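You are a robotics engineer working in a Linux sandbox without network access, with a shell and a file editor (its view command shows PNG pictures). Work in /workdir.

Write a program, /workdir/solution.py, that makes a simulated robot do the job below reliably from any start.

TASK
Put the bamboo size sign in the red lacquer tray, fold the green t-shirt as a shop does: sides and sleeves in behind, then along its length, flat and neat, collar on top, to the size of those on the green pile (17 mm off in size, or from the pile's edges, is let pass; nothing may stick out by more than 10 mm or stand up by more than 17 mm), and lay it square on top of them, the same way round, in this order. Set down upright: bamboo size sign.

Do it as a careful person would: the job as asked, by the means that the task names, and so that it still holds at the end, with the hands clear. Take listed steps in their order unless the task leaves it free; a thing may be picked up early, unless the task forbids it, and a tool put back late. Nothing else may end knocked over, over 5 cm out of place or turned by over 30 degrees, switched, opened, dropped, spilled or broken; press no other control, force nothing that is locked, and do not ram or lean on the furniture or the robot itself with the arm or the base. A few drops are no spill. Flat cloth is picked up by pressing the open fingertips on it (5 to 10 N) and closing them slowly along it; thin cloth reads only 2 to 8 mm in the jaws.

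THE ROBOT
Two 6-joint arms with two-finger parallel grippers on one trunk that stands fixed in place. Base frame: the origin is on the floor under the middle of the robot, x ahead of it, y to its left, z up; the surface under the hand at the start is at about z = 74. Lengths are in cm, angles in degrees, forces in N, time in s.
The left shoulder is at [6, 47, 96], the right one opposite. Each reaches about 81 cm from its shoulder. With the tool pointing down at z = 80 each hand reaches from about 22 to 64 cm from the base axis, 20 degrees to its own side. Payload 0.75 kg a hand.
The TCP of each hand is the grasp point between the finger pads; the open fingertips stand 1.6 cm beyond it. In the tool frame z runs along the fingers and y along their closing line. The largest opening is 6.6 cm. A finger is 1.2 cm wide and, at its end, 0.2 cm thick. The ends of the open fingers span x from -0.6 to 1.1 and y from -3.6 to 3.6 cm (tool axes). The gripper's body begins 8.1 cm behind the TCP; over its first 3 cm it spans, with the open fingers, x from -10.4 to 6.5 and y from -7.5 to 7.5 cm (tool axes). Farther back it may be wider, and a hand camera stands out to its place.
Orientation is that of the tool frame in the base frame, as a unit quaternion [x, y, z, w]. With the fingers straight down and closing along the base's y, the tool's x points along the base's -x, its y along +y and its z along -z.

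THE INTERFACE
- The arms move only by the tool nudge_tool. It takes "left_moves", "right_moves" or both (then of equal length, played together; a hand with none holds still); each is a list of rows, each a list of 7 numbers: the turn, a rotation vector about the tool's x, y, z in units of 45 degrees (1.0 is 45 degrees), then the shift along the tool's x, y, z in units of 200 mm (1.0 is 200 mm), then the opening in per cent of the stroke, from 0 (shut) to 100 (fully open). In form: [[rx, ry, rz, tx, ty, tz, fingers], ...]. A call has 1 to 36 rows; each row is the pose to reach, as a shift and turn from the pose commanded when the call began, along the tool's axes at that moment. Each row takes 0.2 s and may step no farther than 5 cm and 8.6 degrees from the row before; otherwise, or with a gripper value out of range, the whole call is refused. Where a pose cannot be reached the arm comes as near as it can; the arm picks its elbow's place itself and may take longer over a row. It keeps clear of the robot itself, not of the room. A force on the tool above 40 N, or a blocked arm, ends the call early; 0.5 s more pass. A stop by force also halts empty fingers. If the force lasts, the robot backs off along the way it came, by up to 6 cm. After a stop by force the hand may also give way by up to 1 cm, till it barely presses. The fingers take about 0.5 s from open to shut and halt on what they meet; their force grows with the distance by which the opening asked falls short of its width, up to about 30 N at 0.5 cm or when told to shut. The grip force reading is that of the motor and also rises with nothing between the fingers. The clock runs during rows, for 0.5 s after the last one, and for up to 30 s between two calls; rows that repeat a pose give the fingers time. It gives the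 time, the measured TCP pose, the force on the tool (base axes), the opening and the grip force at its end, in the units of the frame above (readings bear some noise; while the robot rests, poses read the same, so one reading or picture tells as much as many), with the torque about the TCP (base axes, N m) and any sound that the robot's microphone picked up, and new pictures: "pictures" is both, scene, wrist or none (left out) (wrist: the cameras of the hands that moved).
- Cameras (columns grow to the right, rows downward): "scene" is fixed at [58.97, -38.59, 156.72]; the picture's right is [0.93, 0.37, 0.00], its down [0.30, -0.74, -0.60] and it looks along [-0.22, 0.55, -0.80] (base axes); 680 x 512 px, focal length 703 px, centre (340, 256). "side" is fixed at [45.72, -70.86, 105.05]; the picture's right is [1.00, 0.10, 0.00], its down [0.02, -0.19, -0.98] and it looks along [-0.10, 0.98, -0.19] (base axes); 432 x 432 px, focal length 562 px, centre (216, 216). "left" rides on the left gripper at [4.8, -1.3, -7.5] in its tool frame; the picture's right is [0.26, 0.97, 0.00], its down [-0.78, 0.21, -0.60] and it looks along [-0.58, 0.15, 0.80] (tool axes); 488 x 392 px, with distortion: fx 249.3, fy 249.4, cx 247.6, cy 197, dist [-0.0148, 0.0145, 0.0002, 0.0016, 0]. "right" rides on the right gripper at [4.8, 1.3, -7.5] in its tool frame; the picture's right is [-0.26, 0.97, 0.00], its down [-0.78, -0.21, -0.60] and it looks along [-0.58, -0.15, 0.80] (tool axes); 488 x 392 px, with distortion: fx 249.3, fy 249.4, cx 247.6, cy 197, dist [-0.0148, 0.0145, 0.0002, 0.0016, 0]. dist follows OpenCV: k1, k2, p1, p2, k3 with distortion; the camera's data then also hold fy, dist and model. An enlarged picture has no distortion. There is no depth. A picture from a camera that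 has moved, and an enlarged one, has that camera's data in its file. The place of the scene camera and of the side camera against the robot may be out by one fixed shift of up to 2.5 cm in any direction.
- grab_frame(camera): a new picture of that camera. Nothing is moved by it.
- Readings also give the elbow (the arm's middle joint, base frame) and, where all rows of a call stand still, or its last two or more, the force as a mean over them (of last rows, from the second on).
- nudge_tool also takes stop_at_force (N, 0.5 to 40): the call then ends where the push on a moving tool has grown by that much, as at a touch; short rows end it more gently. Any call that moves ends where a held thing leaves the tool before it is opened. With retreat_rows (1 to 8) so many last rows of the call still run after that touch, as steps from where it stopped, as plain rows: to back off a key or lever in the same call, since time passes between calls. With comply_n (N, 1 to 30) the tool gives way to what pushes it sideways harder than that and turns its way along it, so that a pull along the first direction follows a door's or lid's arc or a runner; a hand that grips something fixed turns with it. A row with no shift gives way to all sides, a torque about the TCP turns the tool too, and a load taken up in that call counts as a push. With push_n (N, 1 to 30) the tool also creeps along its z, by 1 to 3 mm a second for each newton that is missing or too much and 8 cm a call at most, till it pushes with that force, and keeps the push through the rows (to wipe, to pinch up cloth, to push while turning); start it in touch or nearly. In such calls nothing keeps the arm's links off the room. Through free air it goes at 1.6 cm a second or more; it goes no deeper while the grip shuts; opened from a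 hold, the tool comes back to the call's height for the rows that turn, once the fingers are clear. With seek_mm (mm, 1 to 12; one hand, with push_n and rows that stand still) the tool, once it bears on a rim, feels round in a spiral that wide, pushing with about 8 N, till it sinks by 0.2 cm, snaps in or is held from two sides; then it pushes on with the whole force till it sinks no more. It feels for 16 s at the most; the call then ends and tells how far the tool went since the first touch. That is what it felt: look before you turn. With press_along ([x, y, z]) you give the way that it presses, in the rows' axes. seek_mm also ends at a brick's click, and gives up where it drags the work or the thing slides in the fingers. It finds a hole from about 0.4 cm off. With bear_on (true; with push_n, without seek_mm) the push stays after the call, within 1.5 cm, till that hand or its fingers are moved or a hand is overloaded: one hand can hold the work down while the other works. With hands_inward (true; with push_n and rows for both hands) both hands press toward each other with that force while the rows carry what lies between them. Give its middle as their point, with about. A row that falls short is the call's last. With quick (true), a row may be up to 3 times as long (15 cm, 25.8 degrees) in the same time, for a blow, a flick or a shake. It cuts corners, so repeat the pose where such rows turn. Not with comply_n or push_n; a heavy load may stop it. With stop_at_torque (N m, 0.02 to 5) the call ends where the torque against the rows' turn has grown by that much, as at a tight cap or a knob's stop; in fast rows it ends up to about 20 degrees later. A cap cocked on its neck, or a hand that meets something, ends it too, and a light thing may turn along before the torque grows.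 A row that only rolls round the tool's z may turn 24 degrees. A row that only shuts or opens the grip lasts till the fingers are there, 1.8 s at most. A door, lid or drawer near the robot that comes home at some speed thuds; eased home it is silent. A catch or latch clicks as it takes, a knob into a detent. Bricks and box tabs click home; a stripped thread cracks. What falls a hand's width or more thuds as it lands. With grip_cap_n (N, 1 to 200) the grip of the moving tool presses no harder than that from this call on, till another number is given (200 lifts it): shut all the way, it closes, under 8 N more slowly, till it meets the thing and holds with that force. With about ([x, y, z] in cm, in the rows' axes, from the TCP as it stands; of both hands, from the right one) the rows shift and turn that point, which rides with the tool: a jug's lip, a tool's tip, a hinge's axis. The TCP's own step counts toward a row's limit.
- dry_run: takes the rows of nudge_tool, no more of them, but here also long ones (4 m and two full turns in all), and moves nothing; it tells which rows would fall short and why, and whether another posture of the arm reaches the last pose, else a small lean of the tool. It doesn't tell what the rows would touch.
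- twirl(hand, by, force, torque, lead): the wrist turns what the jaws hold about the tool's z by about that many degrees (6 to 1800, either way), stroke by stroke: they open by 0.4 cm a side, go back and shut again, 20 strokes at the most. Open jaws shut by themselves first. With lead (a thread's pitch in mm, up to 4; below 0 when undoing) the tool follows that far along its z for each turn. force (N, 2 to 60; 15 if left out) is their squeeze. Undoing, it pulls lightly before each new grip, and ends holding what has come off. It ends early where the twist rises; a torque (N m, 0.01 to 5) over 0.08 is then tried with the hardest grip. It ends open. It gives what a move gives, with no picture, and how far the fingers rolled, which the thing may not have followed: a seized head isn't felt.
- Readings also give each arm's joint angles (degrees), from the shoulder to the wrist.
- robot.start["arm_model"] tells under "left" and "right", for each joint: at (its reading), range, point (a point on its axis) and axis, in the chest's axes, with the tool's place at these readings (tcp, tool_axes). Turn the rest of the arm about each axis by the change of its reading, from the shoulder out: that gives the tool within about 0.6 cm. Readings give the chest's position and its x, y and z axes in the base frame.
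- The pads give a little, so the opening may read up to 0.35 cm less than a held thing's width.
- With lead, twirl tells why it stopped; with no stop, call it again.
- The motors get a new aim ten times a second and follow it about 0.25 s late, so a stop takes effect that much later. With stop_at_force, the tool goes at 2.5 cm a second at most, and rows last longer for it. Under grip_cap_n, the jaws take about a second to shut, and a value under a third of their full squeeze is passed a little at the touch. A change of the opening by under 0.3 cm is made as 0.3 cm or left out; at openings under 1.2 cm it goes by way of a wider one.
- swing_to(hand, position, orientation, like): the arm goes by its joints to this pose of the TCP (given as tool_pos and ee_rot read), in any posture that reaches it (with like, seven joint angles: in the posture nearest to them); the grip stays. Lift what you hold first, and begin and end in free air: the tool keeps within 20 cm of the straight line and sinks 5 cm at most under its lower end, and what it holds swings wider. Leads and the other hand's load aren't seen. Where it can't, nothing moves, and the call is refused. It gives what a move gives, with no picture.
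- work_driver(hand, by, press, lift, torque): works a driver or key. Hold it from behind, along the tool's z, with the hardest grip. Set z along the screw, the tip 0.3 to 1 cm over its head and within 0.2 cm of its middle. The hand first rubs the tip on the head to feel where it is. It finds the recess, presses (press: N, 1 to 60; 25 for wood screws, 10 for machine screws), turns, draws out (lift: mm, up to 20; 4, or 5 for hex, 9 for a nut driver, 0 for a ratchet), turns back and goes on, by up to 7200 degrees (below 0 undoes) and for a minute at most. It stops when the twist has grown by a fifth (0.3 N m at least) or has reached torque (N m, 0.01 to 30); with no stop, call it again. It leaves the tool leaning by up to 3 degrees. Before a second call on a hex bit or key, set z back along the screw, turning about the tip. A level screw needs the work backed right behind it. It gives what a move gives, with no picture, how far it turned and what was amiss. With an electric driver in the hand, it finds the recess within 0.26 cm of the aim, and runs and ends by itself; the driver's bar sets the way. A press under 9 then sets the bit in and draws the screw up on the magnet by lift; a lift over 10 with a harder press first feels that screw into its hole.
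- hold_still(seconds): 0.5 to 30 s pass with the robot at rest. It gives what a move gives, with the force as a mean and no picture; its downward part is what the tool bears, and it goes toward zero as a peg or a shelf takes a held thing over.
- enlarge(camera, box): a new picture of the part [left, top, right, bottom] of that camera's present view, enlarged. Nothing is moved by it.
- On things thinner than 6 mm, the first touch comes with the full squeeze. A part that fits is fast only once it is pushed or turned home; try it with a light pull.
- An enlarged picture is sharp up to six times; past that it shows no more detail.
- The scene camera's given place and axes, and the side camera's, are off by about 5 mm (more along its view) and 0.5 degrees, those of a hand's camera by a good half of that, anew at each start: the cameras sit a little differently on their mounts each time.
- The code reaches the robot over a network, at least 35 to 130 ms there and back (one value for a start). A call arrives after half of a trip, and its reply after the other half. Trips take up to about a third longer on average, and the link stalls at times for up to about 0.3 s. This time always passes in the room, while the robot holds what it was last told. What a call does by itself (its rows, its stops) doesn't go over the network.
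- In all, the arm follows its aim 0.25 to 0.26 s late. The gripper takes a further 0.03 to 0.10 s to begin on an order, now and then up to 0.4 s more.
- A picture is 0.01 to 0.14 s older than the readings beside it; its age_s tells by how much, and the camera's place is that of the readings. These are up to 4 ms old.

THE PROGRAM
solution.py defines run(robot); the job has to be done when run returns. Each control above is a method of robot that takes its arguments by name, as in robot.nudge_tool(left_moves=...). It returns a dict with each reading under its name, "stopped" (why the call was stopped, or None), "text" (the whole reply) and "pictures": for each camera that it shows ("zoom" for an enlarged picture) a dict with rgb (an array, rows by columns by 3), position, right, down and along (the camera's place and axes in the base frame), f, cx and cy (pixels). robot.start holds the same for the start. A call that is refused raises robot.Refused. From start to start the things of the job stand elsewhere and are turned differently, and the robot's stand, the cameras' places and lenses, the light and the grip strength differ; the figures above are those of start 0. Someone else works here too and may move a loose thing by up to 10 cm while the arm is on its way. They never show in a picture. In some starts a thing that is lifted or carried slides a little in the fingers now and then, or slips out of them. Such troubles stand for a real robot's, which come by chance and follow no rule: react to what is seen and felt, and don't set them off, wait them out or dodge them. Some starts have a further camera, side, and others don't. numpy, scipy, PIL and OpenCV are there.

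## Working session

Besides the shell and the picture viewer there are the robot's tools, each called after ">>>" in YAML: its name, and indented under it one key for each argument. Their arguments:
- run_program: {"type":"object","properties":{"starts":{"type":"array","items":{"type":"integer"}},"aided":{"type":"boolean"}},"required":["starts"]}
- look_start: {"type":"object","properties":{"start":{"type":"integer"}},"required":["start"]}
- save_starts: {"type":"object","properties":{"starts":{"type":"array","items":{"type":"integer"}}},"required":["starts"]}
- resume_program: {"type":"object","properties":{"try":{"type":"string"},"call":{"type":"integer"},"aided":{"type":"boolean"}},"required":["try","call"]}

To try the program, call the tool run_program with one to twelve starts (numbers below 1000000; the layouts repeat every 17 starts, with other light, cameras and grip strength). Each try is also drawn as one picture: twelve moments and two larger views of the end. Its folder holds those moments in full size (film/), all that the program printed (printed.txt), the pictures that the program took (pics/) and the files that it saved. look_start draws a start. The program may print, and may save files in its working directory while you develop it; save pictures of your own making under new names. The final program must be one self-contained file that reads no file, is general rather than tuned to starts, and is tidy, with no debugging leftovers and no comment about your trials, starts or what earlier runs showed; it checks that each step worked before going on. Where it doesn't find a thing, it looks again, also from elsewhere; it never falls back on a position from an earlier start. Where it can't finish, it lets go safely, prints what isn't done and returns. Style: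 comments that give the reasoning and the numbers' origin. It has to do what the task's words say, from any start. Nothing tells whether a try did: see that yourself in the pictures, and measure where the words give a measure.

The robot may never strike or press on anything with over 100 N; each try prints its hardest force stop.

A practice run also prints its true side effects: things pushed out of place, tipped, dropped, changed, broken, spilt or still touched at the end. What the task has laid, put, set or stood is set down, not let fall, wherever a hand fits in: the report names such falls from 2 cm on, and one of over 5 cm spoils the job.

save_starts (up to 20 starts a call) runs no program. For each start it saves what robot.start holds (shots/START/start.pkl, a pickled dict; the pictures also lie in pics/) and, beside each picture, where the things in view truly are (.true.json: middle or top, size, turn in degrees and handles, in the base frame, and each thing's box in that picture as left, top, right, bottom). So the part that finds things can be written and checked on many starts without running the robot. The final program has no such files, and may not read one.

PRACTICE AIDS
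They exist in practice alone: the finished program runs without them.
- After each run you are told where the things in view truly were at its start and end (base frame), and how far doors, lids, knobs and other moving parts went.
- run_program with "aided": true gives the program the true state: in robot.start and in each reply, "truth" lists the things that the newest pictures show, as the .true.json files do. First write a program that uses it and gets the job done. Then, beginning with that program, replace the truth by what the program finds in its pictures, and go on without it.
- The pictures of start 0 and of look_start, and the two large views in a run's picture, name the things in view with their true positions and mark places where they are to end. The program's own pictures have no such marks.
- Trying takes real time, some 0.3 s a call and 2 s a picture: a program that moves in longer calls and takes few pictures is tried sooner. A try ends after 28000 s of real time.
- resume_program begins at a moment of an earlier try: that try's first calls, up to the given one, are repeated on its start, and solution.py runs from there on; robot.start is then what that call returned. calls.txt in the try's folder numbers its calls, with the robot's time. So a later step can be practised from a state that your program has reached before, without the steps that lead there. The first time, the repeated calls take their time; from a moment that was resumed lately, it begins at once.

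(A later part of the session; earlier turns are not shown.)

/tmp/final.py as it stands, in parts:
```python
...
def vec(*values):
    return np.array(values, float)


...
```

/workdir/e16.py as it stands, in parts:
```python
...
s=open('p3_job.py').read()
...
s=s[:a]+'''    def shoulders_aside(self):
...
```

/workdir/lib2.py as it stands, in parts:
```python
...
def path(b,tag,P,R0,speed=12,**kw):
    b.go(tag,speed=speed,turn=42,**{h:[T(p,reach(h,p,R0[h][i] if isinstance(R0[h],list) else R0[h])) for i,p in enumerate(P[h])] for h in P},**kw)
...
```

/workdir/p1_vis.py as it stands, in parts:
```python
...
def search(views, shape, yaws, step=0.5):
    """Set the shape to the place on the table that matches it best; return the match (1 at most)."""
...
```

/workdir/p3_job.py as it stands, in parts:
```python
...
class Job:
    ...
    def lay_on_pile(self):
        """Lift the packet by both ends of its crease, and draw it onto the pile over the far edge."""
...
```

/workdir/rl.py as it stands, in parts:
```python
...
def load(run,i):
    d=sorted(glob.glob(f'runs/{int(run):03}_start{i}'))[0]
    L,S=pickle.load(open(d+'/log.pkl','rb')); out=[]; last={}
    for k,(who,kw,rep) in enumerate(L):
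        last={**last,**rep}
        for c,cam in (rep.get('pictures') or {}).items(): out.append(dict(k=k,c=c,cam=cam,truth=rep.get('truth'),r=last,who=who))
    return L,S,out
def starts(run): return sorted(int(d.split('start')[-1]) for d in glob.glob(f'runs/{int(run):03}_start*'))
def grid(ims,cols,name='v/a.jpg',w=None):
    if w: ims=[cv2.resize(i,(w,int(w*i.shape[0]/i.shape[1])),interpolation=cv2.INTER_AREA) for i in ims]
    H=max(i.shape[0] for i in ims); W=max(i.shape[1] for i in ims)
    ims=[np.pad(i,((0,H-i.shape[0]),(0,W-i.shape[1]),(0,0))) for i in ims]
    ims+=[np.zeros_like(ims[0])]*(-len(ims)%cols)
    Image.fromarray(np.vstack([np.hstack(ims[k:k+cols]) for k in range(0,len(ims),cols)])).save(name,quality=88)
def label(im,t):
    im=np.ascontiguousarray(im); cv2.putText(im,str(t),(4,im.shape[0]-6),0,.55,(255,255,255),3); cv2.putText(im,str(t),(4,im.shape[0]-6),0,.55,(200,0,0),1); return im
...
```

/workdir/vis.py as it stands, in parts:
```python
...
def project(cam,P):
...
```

View /workdir/v/a.jpg

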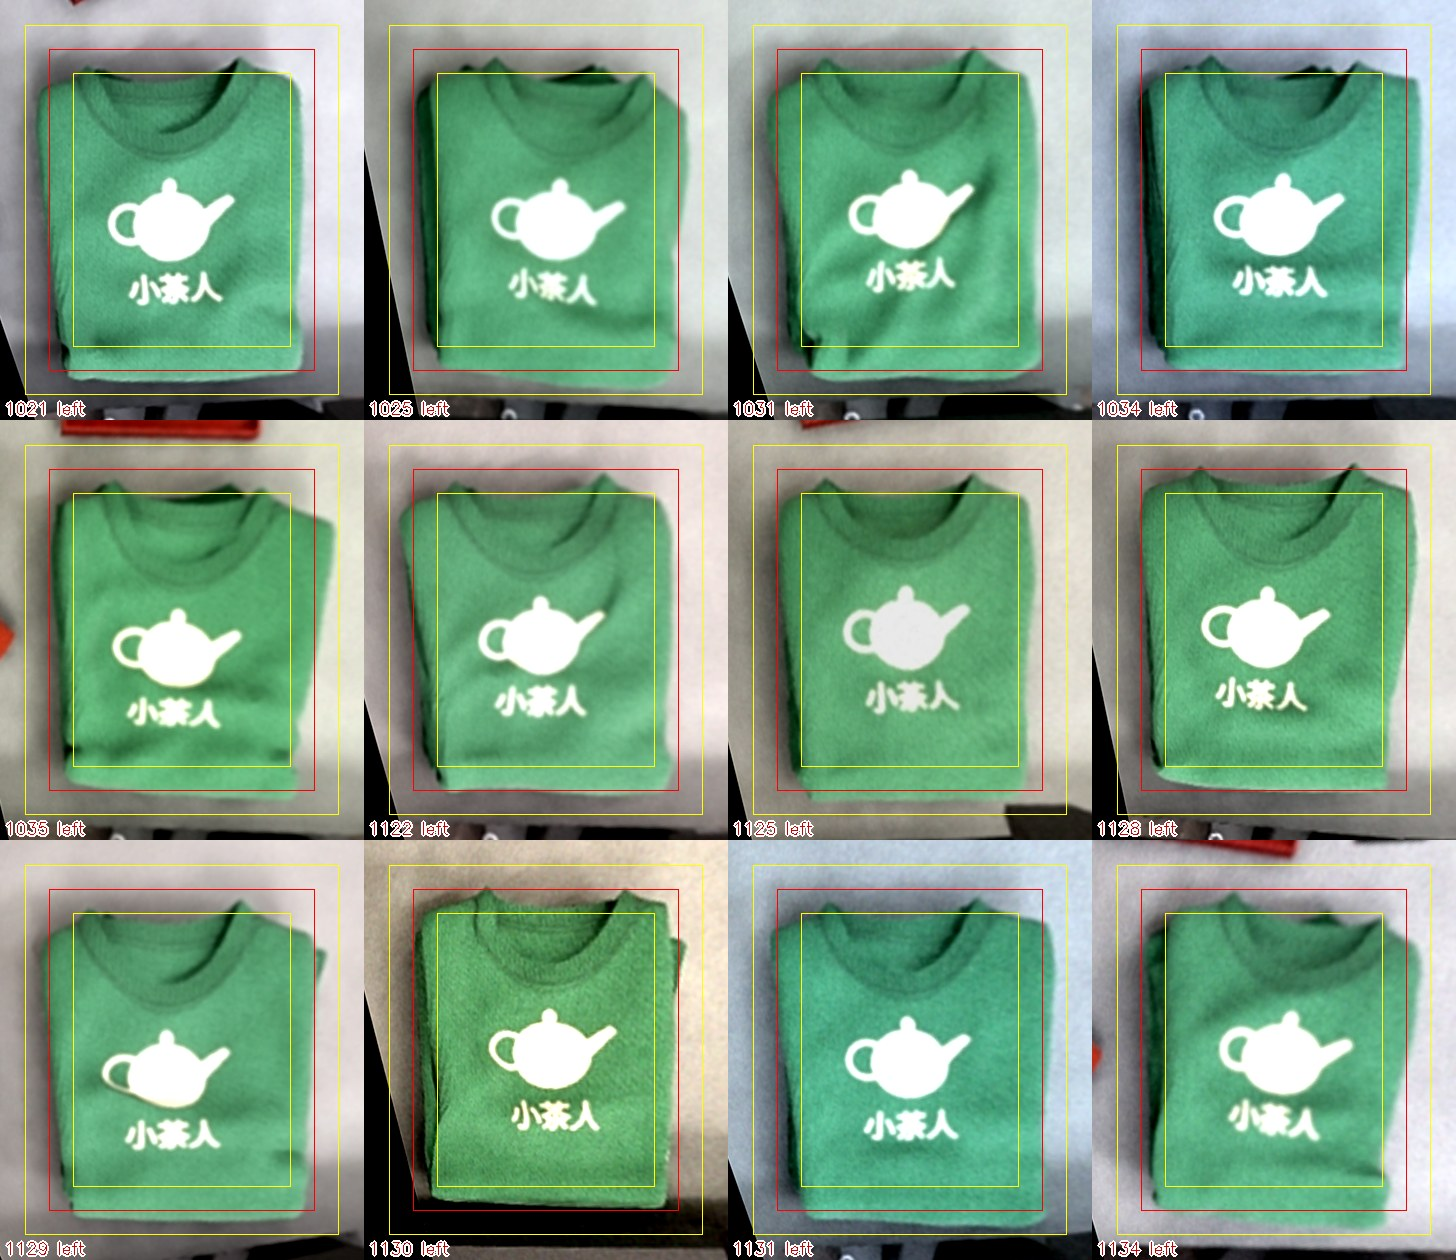

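```bash
cd /workdir && ls runs/027_start1129 runs/027_start1129/film; ls runs/027_start1129/pics | grep png | tr '\n' ' '; echo; ls runs/027_start1134/pics | grep png | tr '\n' ' '; echo; ls runs/027_start1021/pics | grep png | tr '\n' ' '; cat t69.py; ls t6*.py t7*.py; grep -l "side" t*.py | tail -8
```

```text
runs/027_start1129:
calls.txt
film
film.png
pics
printed.txt
solution.py

runs/027_start1129/film:
00_0s.png
01_20s.png
02_34s.png
03_58s.png
04_77s.png
05_91s.png
06_115s.png
07_132s.png
08_159s.png
09_190s.png
10_211s.png
11_248s.png
000_left.png 000_right.png 000_scene.png 000_side.png 002_left.png 003_right.png 004_scene.png 006_left.png 013_left.png 014_right.png 015_scene.png 022_left.png 023_right.png 024_scene.png 027_left.png 028_right.png 035_left.png 036_right.png 037_scene.png 040_left.png 041_right.png 057_left.png 058_right.png 059_scene.png 062_left.png 063_right.png 076_left.png 077_right.png 078_scene.png 081_left.png 082_right.png 089_left.png 090_right.png 091_scene.png 094_left.png 095_right.png 104_left.png 105_right.png 106_scene.png 117_left.png 118_right.png 119_scene.png 126_left.png 127_right.png 128_scene.png 131_left.png 132_right.png 135_left.png 136_right.png 146_left.png 147_right.png 148_scene.png 151_left.png 152_right.png 155_left.png 156_right.png 166_left.png 167_right.png 168_scene.png 171_left.png 172_right.png 175_left.png 176_right.png 196_left.png 197_right.png 198_scene.png 204_left.png 205_right.png 206_scene.png 
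000_left.png 000_right.png 000_scene.png 000_side.png 002_left.png 003_right.png 004_scene.png 006_left.png 013_left.png 014_right.png 015_scene.png 022_left.png 023_right.png 024_scene.png 027_left.png 028_right.png 035_left.png 036_right.png 037_scene.png 040_left.png 041_right.png 056_left.png 057_right.png 058_scene.png 061_left.png 062_right.png 075_left.png 076_right.png 077_scene.png 080_left.png 081_right.png 088_left.png 089_right.png 090_scene.png 093_left.png 094_right.png 103_left.png 104_right.png 105_scene.png 115_left.png 116_right.png 117_scene.png 124_left.png 125_right.png 126_scene.png 129_left.png 130_right.png 133_left.png 134_right.png 145_left.png 146_right.png 147_scene.png 150_left.png 151_right.png 154_left.png 155_right.png 175_left.png 176_right.png 177_scene.png 184_left.png 185_right.png 186_scene.png 
000_left.png 000_right.png 000_scene.png 000_side.png 002_left.png 003_right.png 004_scene.png 006_left.png 013_left.png 014_right.png 015_scene.png 022_left.png 023_right.png 024_scene.png 027_left.png 028_right.png 035_left.png 036_right.png 037_scene.png 040_left.png 041_right.png 057_left.png 058_right.png 059_scene.png 062_left.png 063_right.png 076_left.png 077_right.png 078_scene.png 081_left.png 082_right.png 089_left.png 090_right.png 091_scene.png 094_left.png 095_right.png 104_left.png 105_right.png 106_scene.png 116_left.png 117_right.png 118_scene.png 125_left.png 126_right.png 127_scene.png 130_left.png 131_right.png 134_left.png 135_right.png 156_left.png 157_right.png 158_scene.png 165_left.png 166_right.png 167_scene.png """python3 t69.py RUN cols 'cam:index,...' starts : raw pictures of final-file runs"""
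from rl import *
run=int(sys.argv[1]); ims=[]
for i in sys.argv[4:]:
    for spec in sys.argv[3].split(','):
        c,n=spec.split(':'); f=sorted(glob.glob(f'runs/{run:03}_start{i}/pics/*_{c}.png'))[int(n)]
        import json
        cam=json.load(open(f[:-3]+'json')); im=np.array(Image.open(f).convert('RGB'))
        if os.environ.get('P') and (c=='scene' or cam['position'][2]>115):
            P=vec(*eval(os.environ['P'])); u,v=project(cam,P); r=int(float(os.environ.get('R',17))*cam['f']/np.linalg.norm(P-cam['position']))
            im=cv2.getRectSubPix(im,(2*r,int(1.6*r)),(u,v))
        im=cv2.resize(im,(400,320),interpolation=cv2.INTER_CUBIC); g=np.percentile(im[...,1],50); im=np.clip((im-.2*g)*150/(.8*g),0,255).astype(np.uint8)
        ims.append(label(im,f'{i} {os.path.basename(f)[:-4]}'))
grid(ims,int(sys.argv[2]))
t6.py
t60.py
t61.py
t62.py
t63.py
t64.py
t65.py
t66.py
t67.py
t68.py
t69.py
t7.py
t70.py
t71.py
t72.py
t54.py
t57.py
t60.py
t61.py
t64.py
t68.py
t70.py
t72.py
```

View /workdir/runs/027_start1129/film.png

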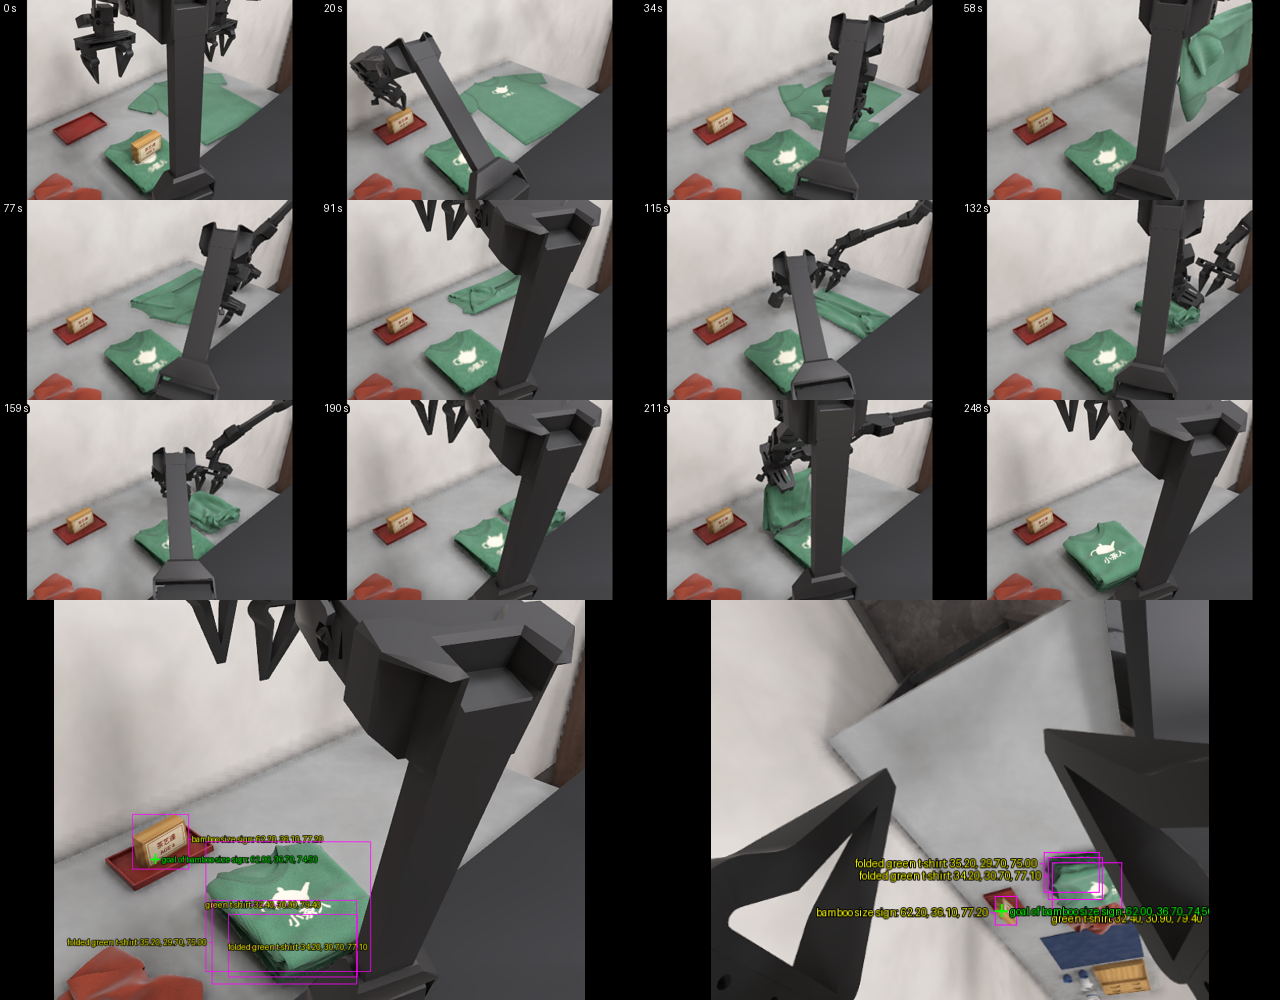

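```bash
cd /workdir && cat > t73.py <<'EOF'
from rl import *
run=int(sys.argv[1]); ims=[]
for i in starts(run):
    im=np.array(Image.open(sorted(glob.glob(f'runs/{run:03}_start{i}/film/11_*.png'))[0]).convert('RGB')).astype(float)
    g=(im[...,1]>im[...,0]*1.25)&(im[...,1]>im[...,2]*1.08)&(im[...,1]>40)
    n,l,st,c=cv2.connectedComponentsWithStats(g.astype(np.uint8)); k=1+np.argmax(st[1:,4]); x,y,w,h=st[k,:4]
    r=int(max(w,h*1.25)*.58)
    im=cv2.getRectSubPix(im.astype(np.uint8),(2*r,int(1.6*r)),(x+w/2,y+h/2))
    im=cv2.resize(im,(400,320),interpolation=cv2.INTER_CUBIC); gg=np.median(im[120:200,150:250,1]); im=np.clip((im-.15*gg)*165/(.85*gg),0,255).astype(np.uint8)
    ims.append(label(im,f'{i}'))
grid(ims,4)
EOF
python3 t73.py 27
```

```text
(no output)
```

View /workdir/v/a.jpg

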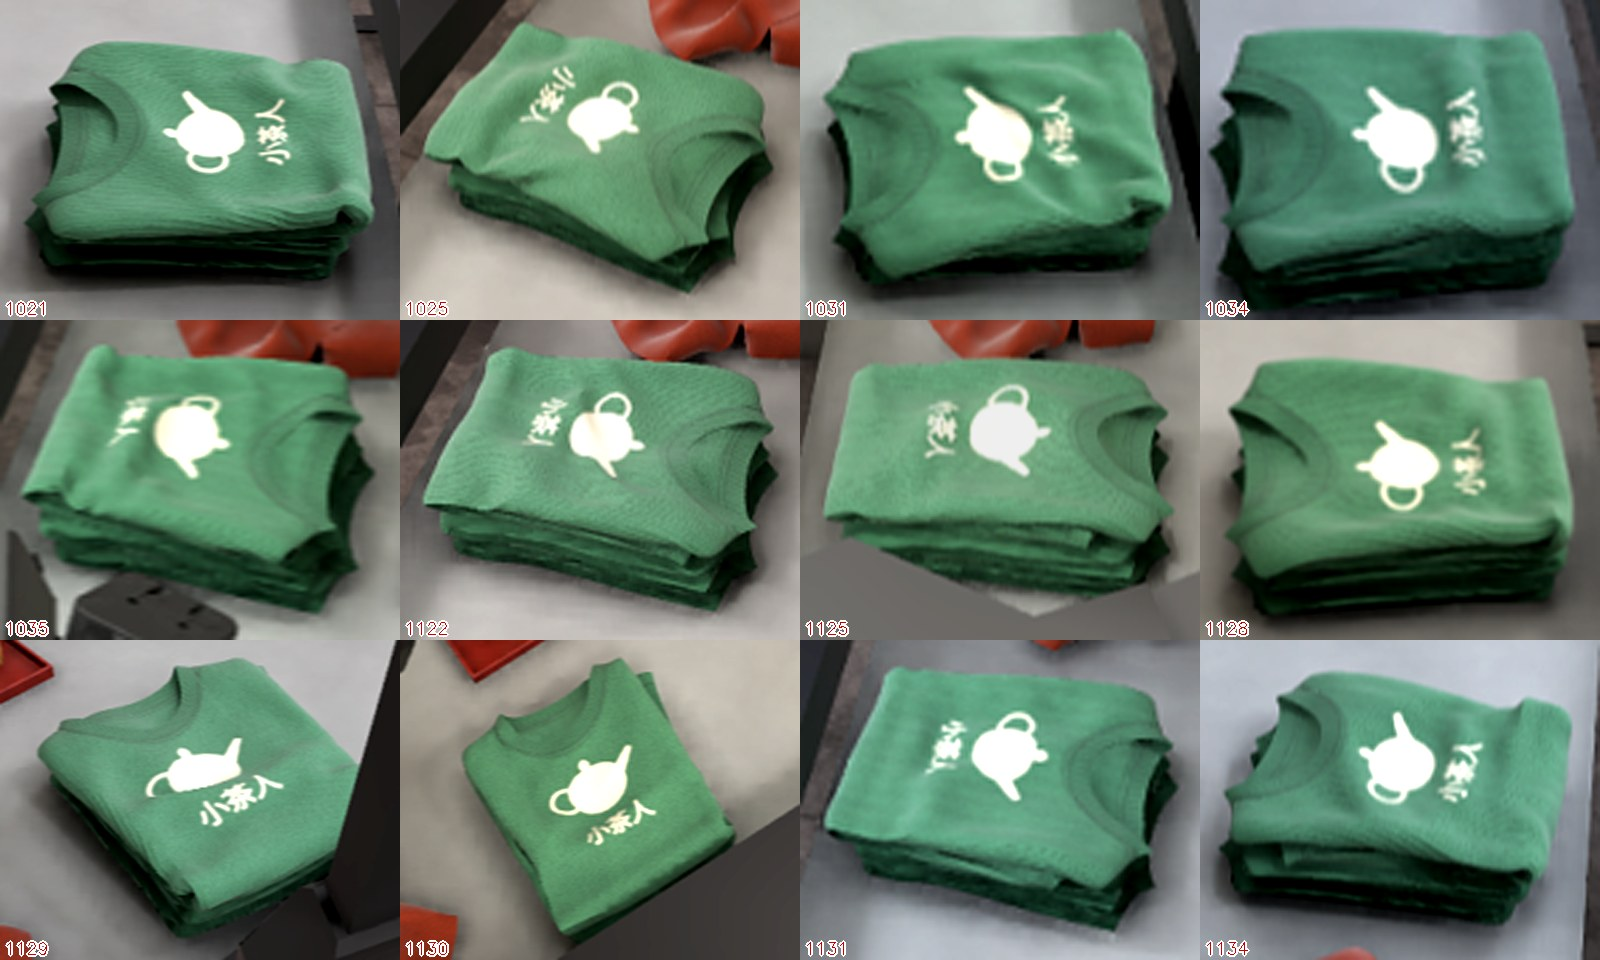

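```bash
cd /workdir && cat > t74.py <<'EOF'
from rl import *
import json
ims=[]
for i,names in (('1129','126_left 135_left 136_right 146_left 155_left 156_right 166_left 175_left 176_right'),('1134','124_left 133_left 134_right 145_left 154_left 155_right')):
    for n in names.split():
        f=f'runs/027_start{i}/pics/{n}.png'; cam=json.load(open(f[:-3]+'json'))
        if cam['position'][2]>115:
            f=f'runs/027_start{i}/pics/{int(n[:3])+2:03}_scene.png'; cam=json.load(open(f[:-3]+'json'))
        im=np.array(Image.open(f).convert('RGB'))
        if cam['position'][2]>115:
            P=vec(39,-1.5,75); u,v=project(cam,P); r=int(17*cam['f']/np.linalg.norm(P-cam['position'])); im=cv2.getRectSubPix(im,(2*r,int(1.6*r)),(u,v))
        im=cv2.resize(im,(375,300),interpolation=cv2.INTER_CUBIC); g=np.percentile(im[...,1],50); im=np.clip((im-.2*g)*150/(.8*g),0,255).astype(np.uint8)
        ims.append(label(im,f'{i} {os.path.basename(f)[:-4]}'))
grid(ims,3)
EOF
python3 t74.py; grep -h "^grips\|grips" runs/025_*/printed.txt | head -30
```

```text
(no output)
```

View /workdir/v/a.jpg

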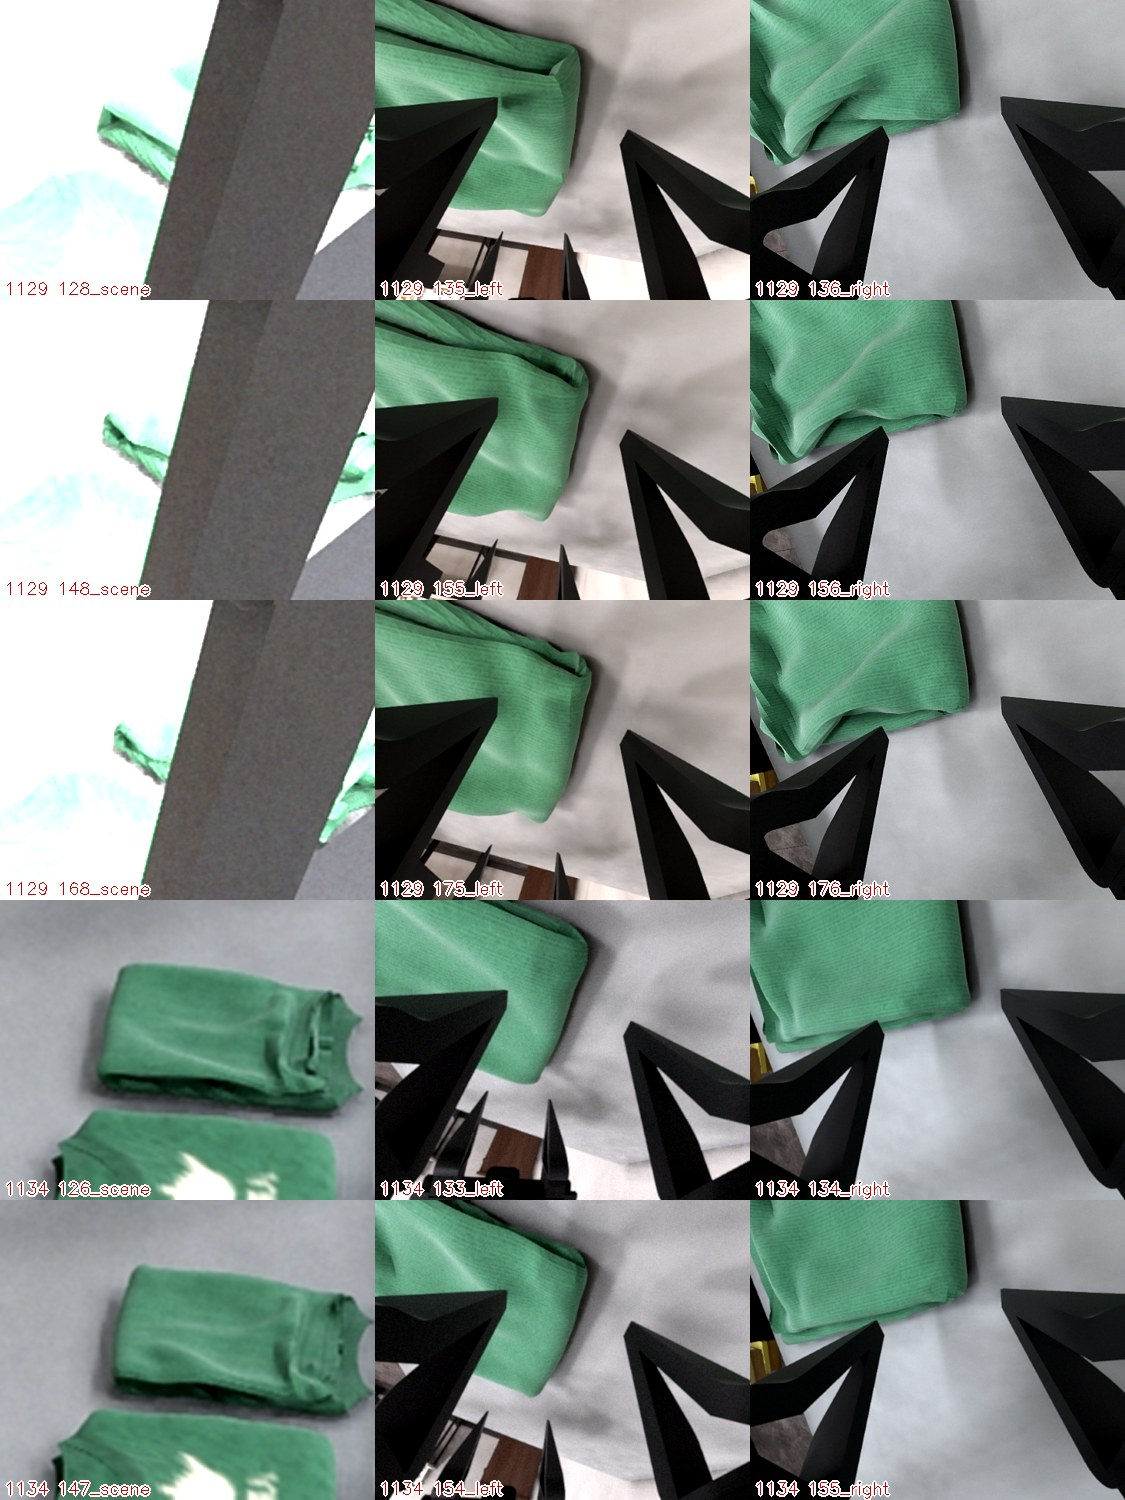

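```bash
cd /workdir && cat rl.py | head -60; grep -l "grips" t*.py; ls runs/025_start918 runs/024_start816 2>/dev/null; cat t70.py
```

```text
"""read a run's log"""
import pickle,glob,sys,os
from c2 import *
from vis import top,project
def load(run,i):
    d=sorted(glob.glob(f'runs/{int(run):03}_start{i}'))[0]
    L,S=pickle.load(open(d+'/log.pkl','rb')); out=[]; last={}
    for k,(who,kw,rep) in enumerate(L):
        last={**last,**rep}
        for c,cam in (rep.get('pictures') or {}).items(): out.append(dict(k=k,c=c,cam=cam,truth=rep.get('truth'),r=last,who=who))
    return L,S,out
def starts(run): return sorted(int(d.split('start')[-1]) for d in glob.glob(f'runs/{int(run):03}_start*'))
def grid(ims,cols,name='v/a.jpg',w=None):
    if w: ims=[cv2.resize(i,(w,int(w*i.shape[0]/i.shape[1])),interpolation=cv2.INTER_AREA) for i in ims]
    H=max(i.shape[0] for i in ims); W=max(i.shape[1] for i in ims)
    ims=[np.pad(i,((0,H-i.shape[0]),(0,W-i.shape[1]),(0,0))) for i in ims]
    ims+=[np.zeros_like(ims[0])]*(-len(ims)%cols)
    Image.fromarray(np.vstack([np.hstack(ims[k:k+cols]) for k in range(0,len(ims),cols)])).save(name,quality=88)
def label(im,t):
    im=np.ascontiguousarray(im); cv2.putText(im,str(t),(4,im.shape[0]-6),0,.55,(255,255,255),3); cv2.putText(im,str(t),(4,im.shape[0]-6),0,.55,(200,0,0),1); return im
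def mkview(p,st=None,fitted=False):
    c=p['c']; g=st['grey'][c] if st and c in st['grey'] else table_colour(p['cam'])
    piv=tip(p['r'],c) if c in HANDS else np.array(p['cam']['position'],float)
    if fitted: return View(p['cam'],g,piv,(.03,.05),st['errors'][c])
    return View(p['cam'],g,piv,(.6,2.5) if c in HANDS else (1.3,.5))

def tp(v,**k):
    o,ax=v.camera(); cam={**v.picture,'position':o,'right':ax[:,0],'down':ax[:,1],'along':ax[:,2]}; return top(cam,**k)
t46.py
t48.py
t52.py
t65.py
t66.py
t67.py
t70.py
from rl import *
import re,pickle,itertools
from multiprocessing import Pool
np.set_printoptions(suppress=True,linewidth=250,precision=1,threshold=9999)
def one(a):
    run,i=a
    L,S,P=load(run,i); K={s[0]:s[1] for s in S}; txt=open(f'runs/{run:03}_start{i}/log.txt').read()
    if 'check_pile' not in K or not P[0]['truth']: return []
    sec=lambda n:re.search(rf'== {n}(.*?)\n== ',txt,re.S)[1]
    N=lambda n,txt=txt:[[np.array(eval(x)) for x in re.findall(r'\[.*?\]',l)] for l in txt.split('\n') if l.startswith('  # '+n)]
    def T(k,n='green t-shirt'): return [t for p in P if p['k']<=k for t in p['truth'] or [] if t['name']==n and (n[0]=='g' or t['centre'][2]>76)][-1]
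    fr=lambda p:Shape('green',np.zeros((1,2)),0,[0],at(p['centre'],p['yaw']+90)); F=lambda p:Shape('green',np.zeros((1,2)),0,[0],p)
    p0=fr(T(999,'folded green t-shirt')); pkn=N('packet')[0]; pk=F(pkn[0]); st=N('strip'); o=lambda k:np.array(T(k)['own_corners'])
    v=mkview([p for p in P if 'look' in p['who'] and p['c']=='left'][-1],S[1][2],True)
    a,b=p0.local(cloth_outline([v],[],79.2,79.7).points).T; k=(abs(a)<16)&(abs(b)<14); lo,hi=np.percentile(b[k],(1,99))
    e=T(999); mid=p0.local(vec(*e['centre']))[1]; nk=p0.local(vec(*e['neck']))[1]; f=p0.local(o(999))[:,1]-mid
    t=-F(st[-1][0]).local(o(K['fold_in_half']))[:2]; kk=pk.local(o(K['fetch_pile'])); kn=pk.local(vec(*T(K['fetch_pile'])['neck']))
    g=N('grips',sec('fold_in_half'))[-1]; g2=N('grips',sec('lay_on_pile'))[-1]
    W=lambda n,j=0:10*np.array(re.findall(r'carry.*?w=([\d.]+).*?w=([\d.]+)',sec(n))[j],float)
    return [[run,i%17,hi-lo,hi-mid,mid-lo,*f[:2],-kk[0,1],-kk[1,1],*t[:,1],*N('far')[-1][0],*st[0][1],*st[-1][1],*(pkn[1]+pkn[2]),*g[0],*g[1],*W('fold_in_half'),*W('fold_first_side'),g2[0][1],g2[1][1],kn[0]-kk[0,0],kn[0]-kk[1,0],-kn[1],o(K['fetch_pile'])[0,2]-74,o(K['fold_in_half'])[0,2]-74,nk-mid]]
R=np.array(sum(Pool(2).map(one,[(r,i) for r in (19,21,22,23,24,25) for i in starts(r)]),[])); pickle.dump(R,open('t70.pkl','wb'))
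names='run lay W oL oR fL fR kL kR tL tR far0 far1 wh ws wh2 ws2 pk0 pk1 gla glb gra grb hwl hwr pwl pwr cl cr aL aR kn kz tz swing'.split()
print(' '+' '.join(n.rjust(4) for n in names)); o=np.argsort(R[:,5]); print(R[o[:4]]); print(R[o[-12:]]); print('',R.mean(0)); print('',R.std(0)+np.r_[10,np.zeros(len(names)-1)])
for r in (19,21,22,23,24,25): print('',R[R[:,0]==r].mean(0),np.sort(R[R[:,0]==r,2])[-4:])
def reg(Y,x):
    X=np.c_[R[:,[names.index(k) for k in x]],np.ones(len(R))]; c=np.linalg.lstsq(X,Y,rcond=None)[0]; return (Y-X@c).std().round(2).item(),x,c.round(2).tolist()
for y,k in ((2,7),(3,7),(4,7),(5,7),(5,9),(7,9)):
    Y=R[:,y]; print(names[y],Y.std().round(2),len(Y))
    for n in (1,2,3): print(*sorted(reg(Y,x) for x in itertools.combinations(names[k:],n))[:2 if n>1 else 4])
```

```bash
cd /workdir && sed -n '/== lay_on_pile/,/== square_up/p' $(ls -d runs/025_start*/log.txt | head -1) | cut -c1-220 | head -24; cat > t75.py <<'EOF'
import re,glob,numpy as np
np.set_printoptions(suppress=True,linewidth=200,precision=2)
R=[]
for f in sorted(glob.glob('runs/02[1-5]_start*/log.txt')+glob.glob('runs/019_start*/log.txt')):
    txt=open(f).read(); m=re.search(r'== lay_on_pile(.*?)\n== ',txt,re.S)
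    if not m: continue
    L=m[1].split('\n'); A=lambda l:[np.array(eval(x)) for x in re.findall(r'\[.*?\]',l)]
    for k,l in enumerate(L):
        if l.startswith('  # packet'): p=A(l)
        if l.startswith('  # grips'):
            g=A(l); w=[x for x in L[:k] if 'w=' in x][-1]; w=list(map(float,re.findall(r'w=([\d.]+)',w)))
            W=(p[1]+p[2])[0]
            R.append([int(f[5:8]),int(f.split('start')[1].split('/')[0]),W,g[0][0],W/2+g[0][1],w[0],g[1][0],W/2-g[1][1],w[1]])
R=np.array(R); print(len(R)); print(R.mean(0),R.std(0)); print(R[np.argsort(R[:,5])][:10]); print(R[np.argsort(R[:,8])][:10]); print(R[np.argsort(R[:,7])][:8]); print(R[np.argsort(R[:,4])][:8]); print(np.corrcoef(R[:,2:].T).round(2))
EOF
python3 t75.py
```

```text
== lay_on_pile (after call 121) cpu=4.3
  # packet [47.33, -2.09, 179.22] [8.98, 7.97] [9.16, 8.67] [-0.28, 0.27] [20.36, -0.63]
  # length [22.98, 22.6]
[122] lay_on_pile.hover.travel t=142.8 | l [25.2, 29.3, 89.7] F=[0, 0, 3] w=6.6 g=0 | r [23.1, 14.1, 89.1] F=[-5, -9, 0] w=6.6 g=0
[123] attempt.lay_on_pile.hover t=144.1 | l [25.1, 29.1, 82.7] F=[1, 1, 4] w=6.6 g=0 | r [23.5, 14.6, 82.5] F=[0, 1, 2] w=6.6 g=0
  # hand error left [-0.46, -0.22, 0.11, 1.04, -0.08, -0.66] [0.43] 246.0
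  # hand error right [-0.99, -0.18, 0.02, 1.3, 0.32, 1.56] [0.57] 382.0
[126] clamp.hover.travel t=146.0 | l [46.3, 5.1, 84.9] F=[-10, 8, 0] w=6.6 g=0 | r [46.1, -10.0, 85.4] F=[-8, -5, 1] w=6.6 g=0
[127] clamp_far_end.clamp.hover t=147.4 | l [46.3, 4.9, 78.7] F=[0, -1, 3] w=6.6 g=0 | r [46.5, -9.7, 78.7] F=[1, 0, 2] w=6.6 g=0
  # hand error left [-0.69, -0.12, -0.12, 1.42, -0.17, -0.88] [0.27] 255.0
  # hand error right [-0.1, -0.25, -0.08, 0.01, -1.04, 0.11] [0.06] 167.0
[130] clamp.press.shift t=150.2 | l [46.8, 4.5, 75.2] F=[-7, 7, 9] w=6.55 g=0 | r [46.1, -9.7, 74.8] F=[-10, -10, 11] w=6.51 g=0
[131] clamp_far_end.clamp.shut t=152.5 | l [44.2, 4.3, 75.6] F=[-5, 6, 11] w=0.79 g=30 | r [43.3, -8.9, 74.8] F=[9, 2, 10] w=0.73 g=31
[132] clamp_far_end.clamp.shut t=153.3 | l [44.2, 4.3, 75.6] F=[-4, 6, 11] w=0.79 g=30 | r [43.3, -8.9, 74.8] F=[7, 2, 10] w=0.73 g=32
  # grips [3.93, -6.18] [4.04, 7.1]
[135] lay_on_pile.carry.reach t=157.0 | l [45.3, 5.1, 99.7] F=[-10, 6, -4] w=0.69 g=27 | r [44.6, -9.9, 99.7] F=[-6, -4, -2] w=0.65 g=28
[136] lay_on_pile.carry.reach t=160.4 | l [46.2, 25.7, 95.6] F=[6, -2, 0] w=0.68 g=27 | r [45.1, 10.4, 96.0] F=[-7, -12, -2] w=0.61 g=26
  # lag [0.34, -0.27, 1.23] [0.01, 0.29, 0.83]
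[137] lay_on_pile.carry.reach t=161.4 | l [46.2, 25.7, 94.1] F=[2, 0, 3] w=0.68 g=27 | r [45.0, 10.3, 94.1] F=[1, 1, 2] w=0.61 g=28
  # lag [0.4, -0.24, 0.42] [-0.23, 0.43, 0.06]
[140] lay_on_pile.carry.reach t=164.9 | l [31.2, 27.9, 85.7] F=[1, -1, 2] w=0.68 g=26 | r [29.6, 12.8, 85.3] F=[1, 1, 2] w=0.61 g=28
  # lag [0.18, -0.26, 0.04] [-0.32, 0.14, 0.13]
[141] lay_on_pile.carry.reach t=166.1 | l [30.1, 27.8, 81.9] F=[1, 0, 3] w=0.68 g=27 | r [28.8, 12.8, 82.0] F=[1, 1, 2] w=0.61 g=27
  # lag [0.21, -0.17, 0.18] [-0.49, 0.13, 0.09]
73
[ 22.4  690.89  17.76   4.15   2.5    0.75   4.31   2.51   0.82] [  1.98 175.24   0.68   0.29   0.58   0.1    0.3    0.69   0.08]
[[ 24.   922.    17.1    3.98   1.34   0.41   4.15   2.38   1.08]
 [ 24.   722.    16.72   4.61   2.28   0.46   4.23   2.2    0.81]
 [ 24.   722.    16.13   4.52   1.5    0.46   4.35   1.83   0.81]
 [ 23.   827.    17.2    3.75   1.62   0.47   4.34   2.7    0.86]
 [ 24.   722.    16.02   4.6    1.41   0.51   4.26   1.82   0.78]
 [ 24.   926.    17.     4.3    2.03   0.62   4.1    2.17   0.81]
 [ 23.   827.    16.81   3.5    1.54   0.65   4.55   2.47   0.76]
 [ 19.   424.    18.71   4.34   3.42   0.68   4.63   4.02   0.72]
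 [ 23.   724.    17.24   4.29   1.61   0.68   4.15   1.86   0.77]
 [ 25.   819.    18.24   3.79   2.91   0.68   4.68   2.4    0.8 ]]
[[ 25.   411.    17.83   3.87   2.84   0.69   5.11   2.43   0.69]
 [ 23.   823.    18.96   3.73   2.67   0.8    3.73   2.64   0.69]
 [ 19.   409.    18.1    4.04   3.46   0.85   4.51   3.63   0.7 ]
 [ 24.   918.    17.51   4.13   1.94   0.86   4.07   1.69   0.7 ]
 [ 24.   930.    16.61   4.45   1.67   0.7    4.01   1.29   0.7 ]
 [ 25.   717.    17.66   3.73   2.93   0.75   4.88   2.24   0.7 ]
 [ 23.   717.    18.11   3.67   2.29   0.7    4.67   2.88   0.72]
 [ 19.   424.    18.71   4.34   3.42   0.68   4.63   4.02   0.72]
 [ 25.   724.    16.9    4.16   2.82   0.75   3.69   0.57   0.72]
 [ 25.   211.    18.14   3.93   2.89   0.79   4.04   1.97   0.73]]
[[ 25.   724.    16.9    4.16   2.82   0.75   3.69   0.57   0.72]
 [ 25.   517.    17.35   3.95   2.34   0.76   3.83   1.18   0.76]
 [ 24.   930.    16.61   4.45   1.67   0.7    4.01   1.29   0.7 ]
 [ 25.   925.    18.05   3.68   3.06   0.75   3.67   1.53   0.82]
 [ 24.   928.    16.81   4.2    1.68   0.87   4.     1.54   0.96]
 [ 22.   723.    16.91   4.35   1.75   0.85   3.89   1.54   0.85]
 [ 25.   823.    17.56   3.62   2.22   0.83   4.44   1.55   0.76]
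 [ 21.   622.    17.43   4.13   2.04   0.88   3.94   1.59   0.79]]
[[ 24.   922.    17.1    3.98   1.34   0.41   4.15   2.38   1.08]
 [ 24.   722.    16.02   4.6    1.41   0.51   4.26   1.82   0.78]
 [ 24.   722.    16.13   4.52   1.5    0.46   4.35   1.83   0.81]
 [ 23.   827.    16.81   3.5    1.54   0.65   4.55   2.47   0.76]
 [ 24.   922.    16.3    4.22   1.56   0.81   4.5    2.06   0.78]
 [ 23.   724.    17.24   4.29   1.61   0.68   4.15   1.86   0.77]
 [ 23.   827.    17.2    3.75   1.62   0.47   4.34   2.7    0.86]
 [ 24.   930.    16.61   4.45   1.67   0.7    4.01   1.29   0.7 ]]
[[ 1.   -0.22  0.7   0.38  0.11  0.59 -0.02]
 [-0.22  1.   -0.04 -0.   -0.08  0.05  0.13]
 [ 0.7  -0.04  1.    0.37  0.09  0.42 -0.15]
 [ 0.38 -0.    0.37  1.   -0.08  0.09 -0.08]
 [ 0.11 -0.08  0.09 -0.08  1.    0.62 -0.04]
 [ 0.59  0.05  0.42  0.09  0.62  1.    0.16]
 [-0.02  0.13 -0.15 -0.08 -0.04  0.16  1.  ]]
```

```bash
cd /workdir && for n in $(ls runs | cut -d_ -f1 | sort -u); do c=$(ls -d runs/${n}_* | wc -l); f=$(ls -d runs/${n}_* | head -1); echo $n $c $f $(stat -c %y $f/solution.py | cut -c12-16) $(ls -t runs/${n}_*/film.png | head -1 | xargs stat -c %y | cut -c12-16) $(tail -1 $f/calls.txt); done; python3 - <<'EOF'
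from rl import *
import re
for run in (24,25):
  for i in starts(run):
    L,S,P=load(run,i); K={s[0]:s[1] for s in S}; txt=open(f'runs/{run:03}_start{i}/log.txt').read()
    if 'check_pile' not in K or not P[0]['truth']: continue
    def T(k,n='green t-shirt'): return [t for p in P if p['k']<=k for t in p['truth'] or [] if t['name']==n][-1]
    k=K.get('square_up',K['check_pile'])
    print(run,i,re.findall(r'# aside (\S+)',txt),[ {a:T(x)[a] for a in ('size','top') if a in T(x)} for x in (k,999)])
EOF
```

```text
002 1 runs/002_start0 09:21 00:00 43 40.4 s grab_frame
003 3 runs/003_start0 09:27 00:00 27 48.7 s grab_frame
004 2 runs/004_start0 09:36 00:00 63 103.9 s grab_frame
006 6 runs/006_start0 09:56 00:00 51 84.9 s grab_frame
007 4 runs/007_start0 10:25 00:00 64 101.8 s grab_frame
008 1 runs/008_start39 10:47 00:00 89 99.0 s grab_frame
009 12 runs/009_start0 11:11 00:00 30 35.4 s grab_frame
010 8 runs/010_start0 11:18 00:00 119 138.5 s grab_frame
011 8 runs/011_start0 11:44 00:00 117 138.6 s grab_frame
012 12 runs/012_start0 12:08 00:00 128 152.3 s grab_frame
013 12 runs/013_start0 12:46 00:00 136 167.8 s grab_frame
014 12 runs/014_start0 13:28 00:00 144 168.1 s grab_frame
015 12 runs/015_start0 14:21 00:00 169 189.2 s grab_frame
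016 12 runs/016_start100 15:36 00:00 154 186.4 s grab_frame
017 12 runs/017_start200 16:50 00:00 191 215.1 s grab_frame
018 12 runs/018_start306 18:02 00:00 178 203.3 s grab_frame
019 12 runs/019_start408 19:27 00:00 173 193.8 s grab_frame
020 12 runs/020_start511 20:56 00:00 174 190.2 s grab_frame
021 12 runs/021_start612 22:06 00:00 174 196.5 s grab_frame
022 12 runs/022_start714 23:10 00:00 172 197.6 s grab_frame
023 12 runs/023_start717 00:11 00:00 234 250.5 s grab_frame
024 12 runs/024_start717 01:24 00:00 115 123.5 s grab_frame
025 12 runs/025_start211 02:28 00:00 183 208.8 s grab_frame
026 12 runs/026_start1020 03:42 00:00 144 207.3 s grab_frame
027 12 runs/027_start1021 04:46 00:00 144 196.3 s grab_frame
24 720 ['3.05', '-0.44'] [{}, {}]
24 722 ['-0.77'] [{}, {}]
24 918 ['-0.09'] [{}, {}]
24 920 ['-0.27'] [{}, {}]
24 922 ['0.54'] [{}, {}]
24 925 ['0.33'] [{}, {}]
24 926 ['-0.84'] [{}, {}]
24 928 ['0.13'] [{}, {}]
24 930 ['-0.69'] [{}, {}]
24 932 ['0.81'] [{}, {}]
24 934 ['0.33'] [{}, {}]
25 211 ['1.24', '0.4'] [{}, {}]
25 411 ['-1.22', '0.14'] [{}, {}]
25 517 ['0.71'] [{}, {}]
25 619 ['0.93'] [{}, {}]
25 717 ['-0.88'] [{}, {}]
25 722 ['-1.56', '-0.57'] [{}, {}]
25 724 ['0.48'] [{}, {}]
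25 819 ['0.11'] [{}, {}]
25 823 ['0.45'] [{}, {}]
25 922 ['-0.78'] [{}, {}]
25 925 ['-0.48'] [{}, {}]
25 926 ['0.24'] [{}, {}]
```

```bash
cd /workdir && python3 - <<'EOF'
from rl import *
import re
first=True
for run in (24,25):
  for i in starts(run):
    L,S,P=load(run,i); K={s[0]:s[1] for s in S}; txt=open(f'runs/{run:03}_start{i}/log.txt').read()
    if 'check_pile' not in K or not P[0]['truth']: continue
    def T(k,n='green t-shirt'): return [t for p in P if p['k']<=k for t in p['truth'] or [] if t['name']==n][-1]
    k=K.get('square_up',K['check_pile'])
    if first: print(T(999)); first=False
    print(run,i,re.findall(r'# aside (\S+)',txt),txt.count('MISSED'),[ {a:T(x)[a] for a in T(x) if a in ('extent','height','high','highest','size_cm','box_size','max','bounds')} for x in (k,999)])
EOF
```

```text
{'name': 'green t-shirt', 'centre': [32.8, 31.6, 79.3], 'corners': [[42.8, 42.0, 78.7], [23.0, 39.2, 80.4], [23.5, 22.4, 79.5], [44.6, 24.4, 78.7]], 'top_z': 81.2, 'own_corners': [[42.5, 33.8, 78.8], [42.4, 28.4, 78.7], [33.0, 38.4, 79.6], [39.5, 27.0, 79.8]], 'lies_open': 0.28, 'neck': [44.7, 32.4, 78.3]}
24 720 ['3.05', '-0.44'] 0 [{}, {}]
24 722 ['-0.77'] 2 [{}, {}]
24 918 ['-0.09'] 0 [{}, {}]
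24 920 ['-0.27'] 0 [{}, {}]
24 922 ['0.54'] 1 [{}, {}]
24 925 ['0.33'] 0 [{}, {}]
24 926 ['-0.84'] 0 [{}, {}]
24 928 ['0.13'] 0 [{}, {}]
24 930 ['-0.69'] 0 [{}, {}]
24 932 ['0.81'] 0 [{}, {}]
24 934 ['0.33'] 0 [{}, {}]
25 211 ['1.24', '0.4'] 0 [{}, {}]
25 411 ['-1.22', '0.14'] 0 [{}, {}]
25 517 ['0.71'] 0 [{}, {}]
25 619 ['0.93'] 0 [{}, {}]
25 717 ['-0.88'] 0 [{}, {}]
25 722 ['-1.56', '-0.57'] 0 [{}, {}]
25 724 ['0.48'] 0 [{}, {}]
25 819 ['0.11'] 0 [{}, {}]
25 823 ['0.45'] 0 [{}, {}]
25 922 ['-0.78'] 0 [{}, {}]
25 925 ['-0.48'] 0 [{}, {}]
25 926 ['0.24'] 0 [{}, {}]
```

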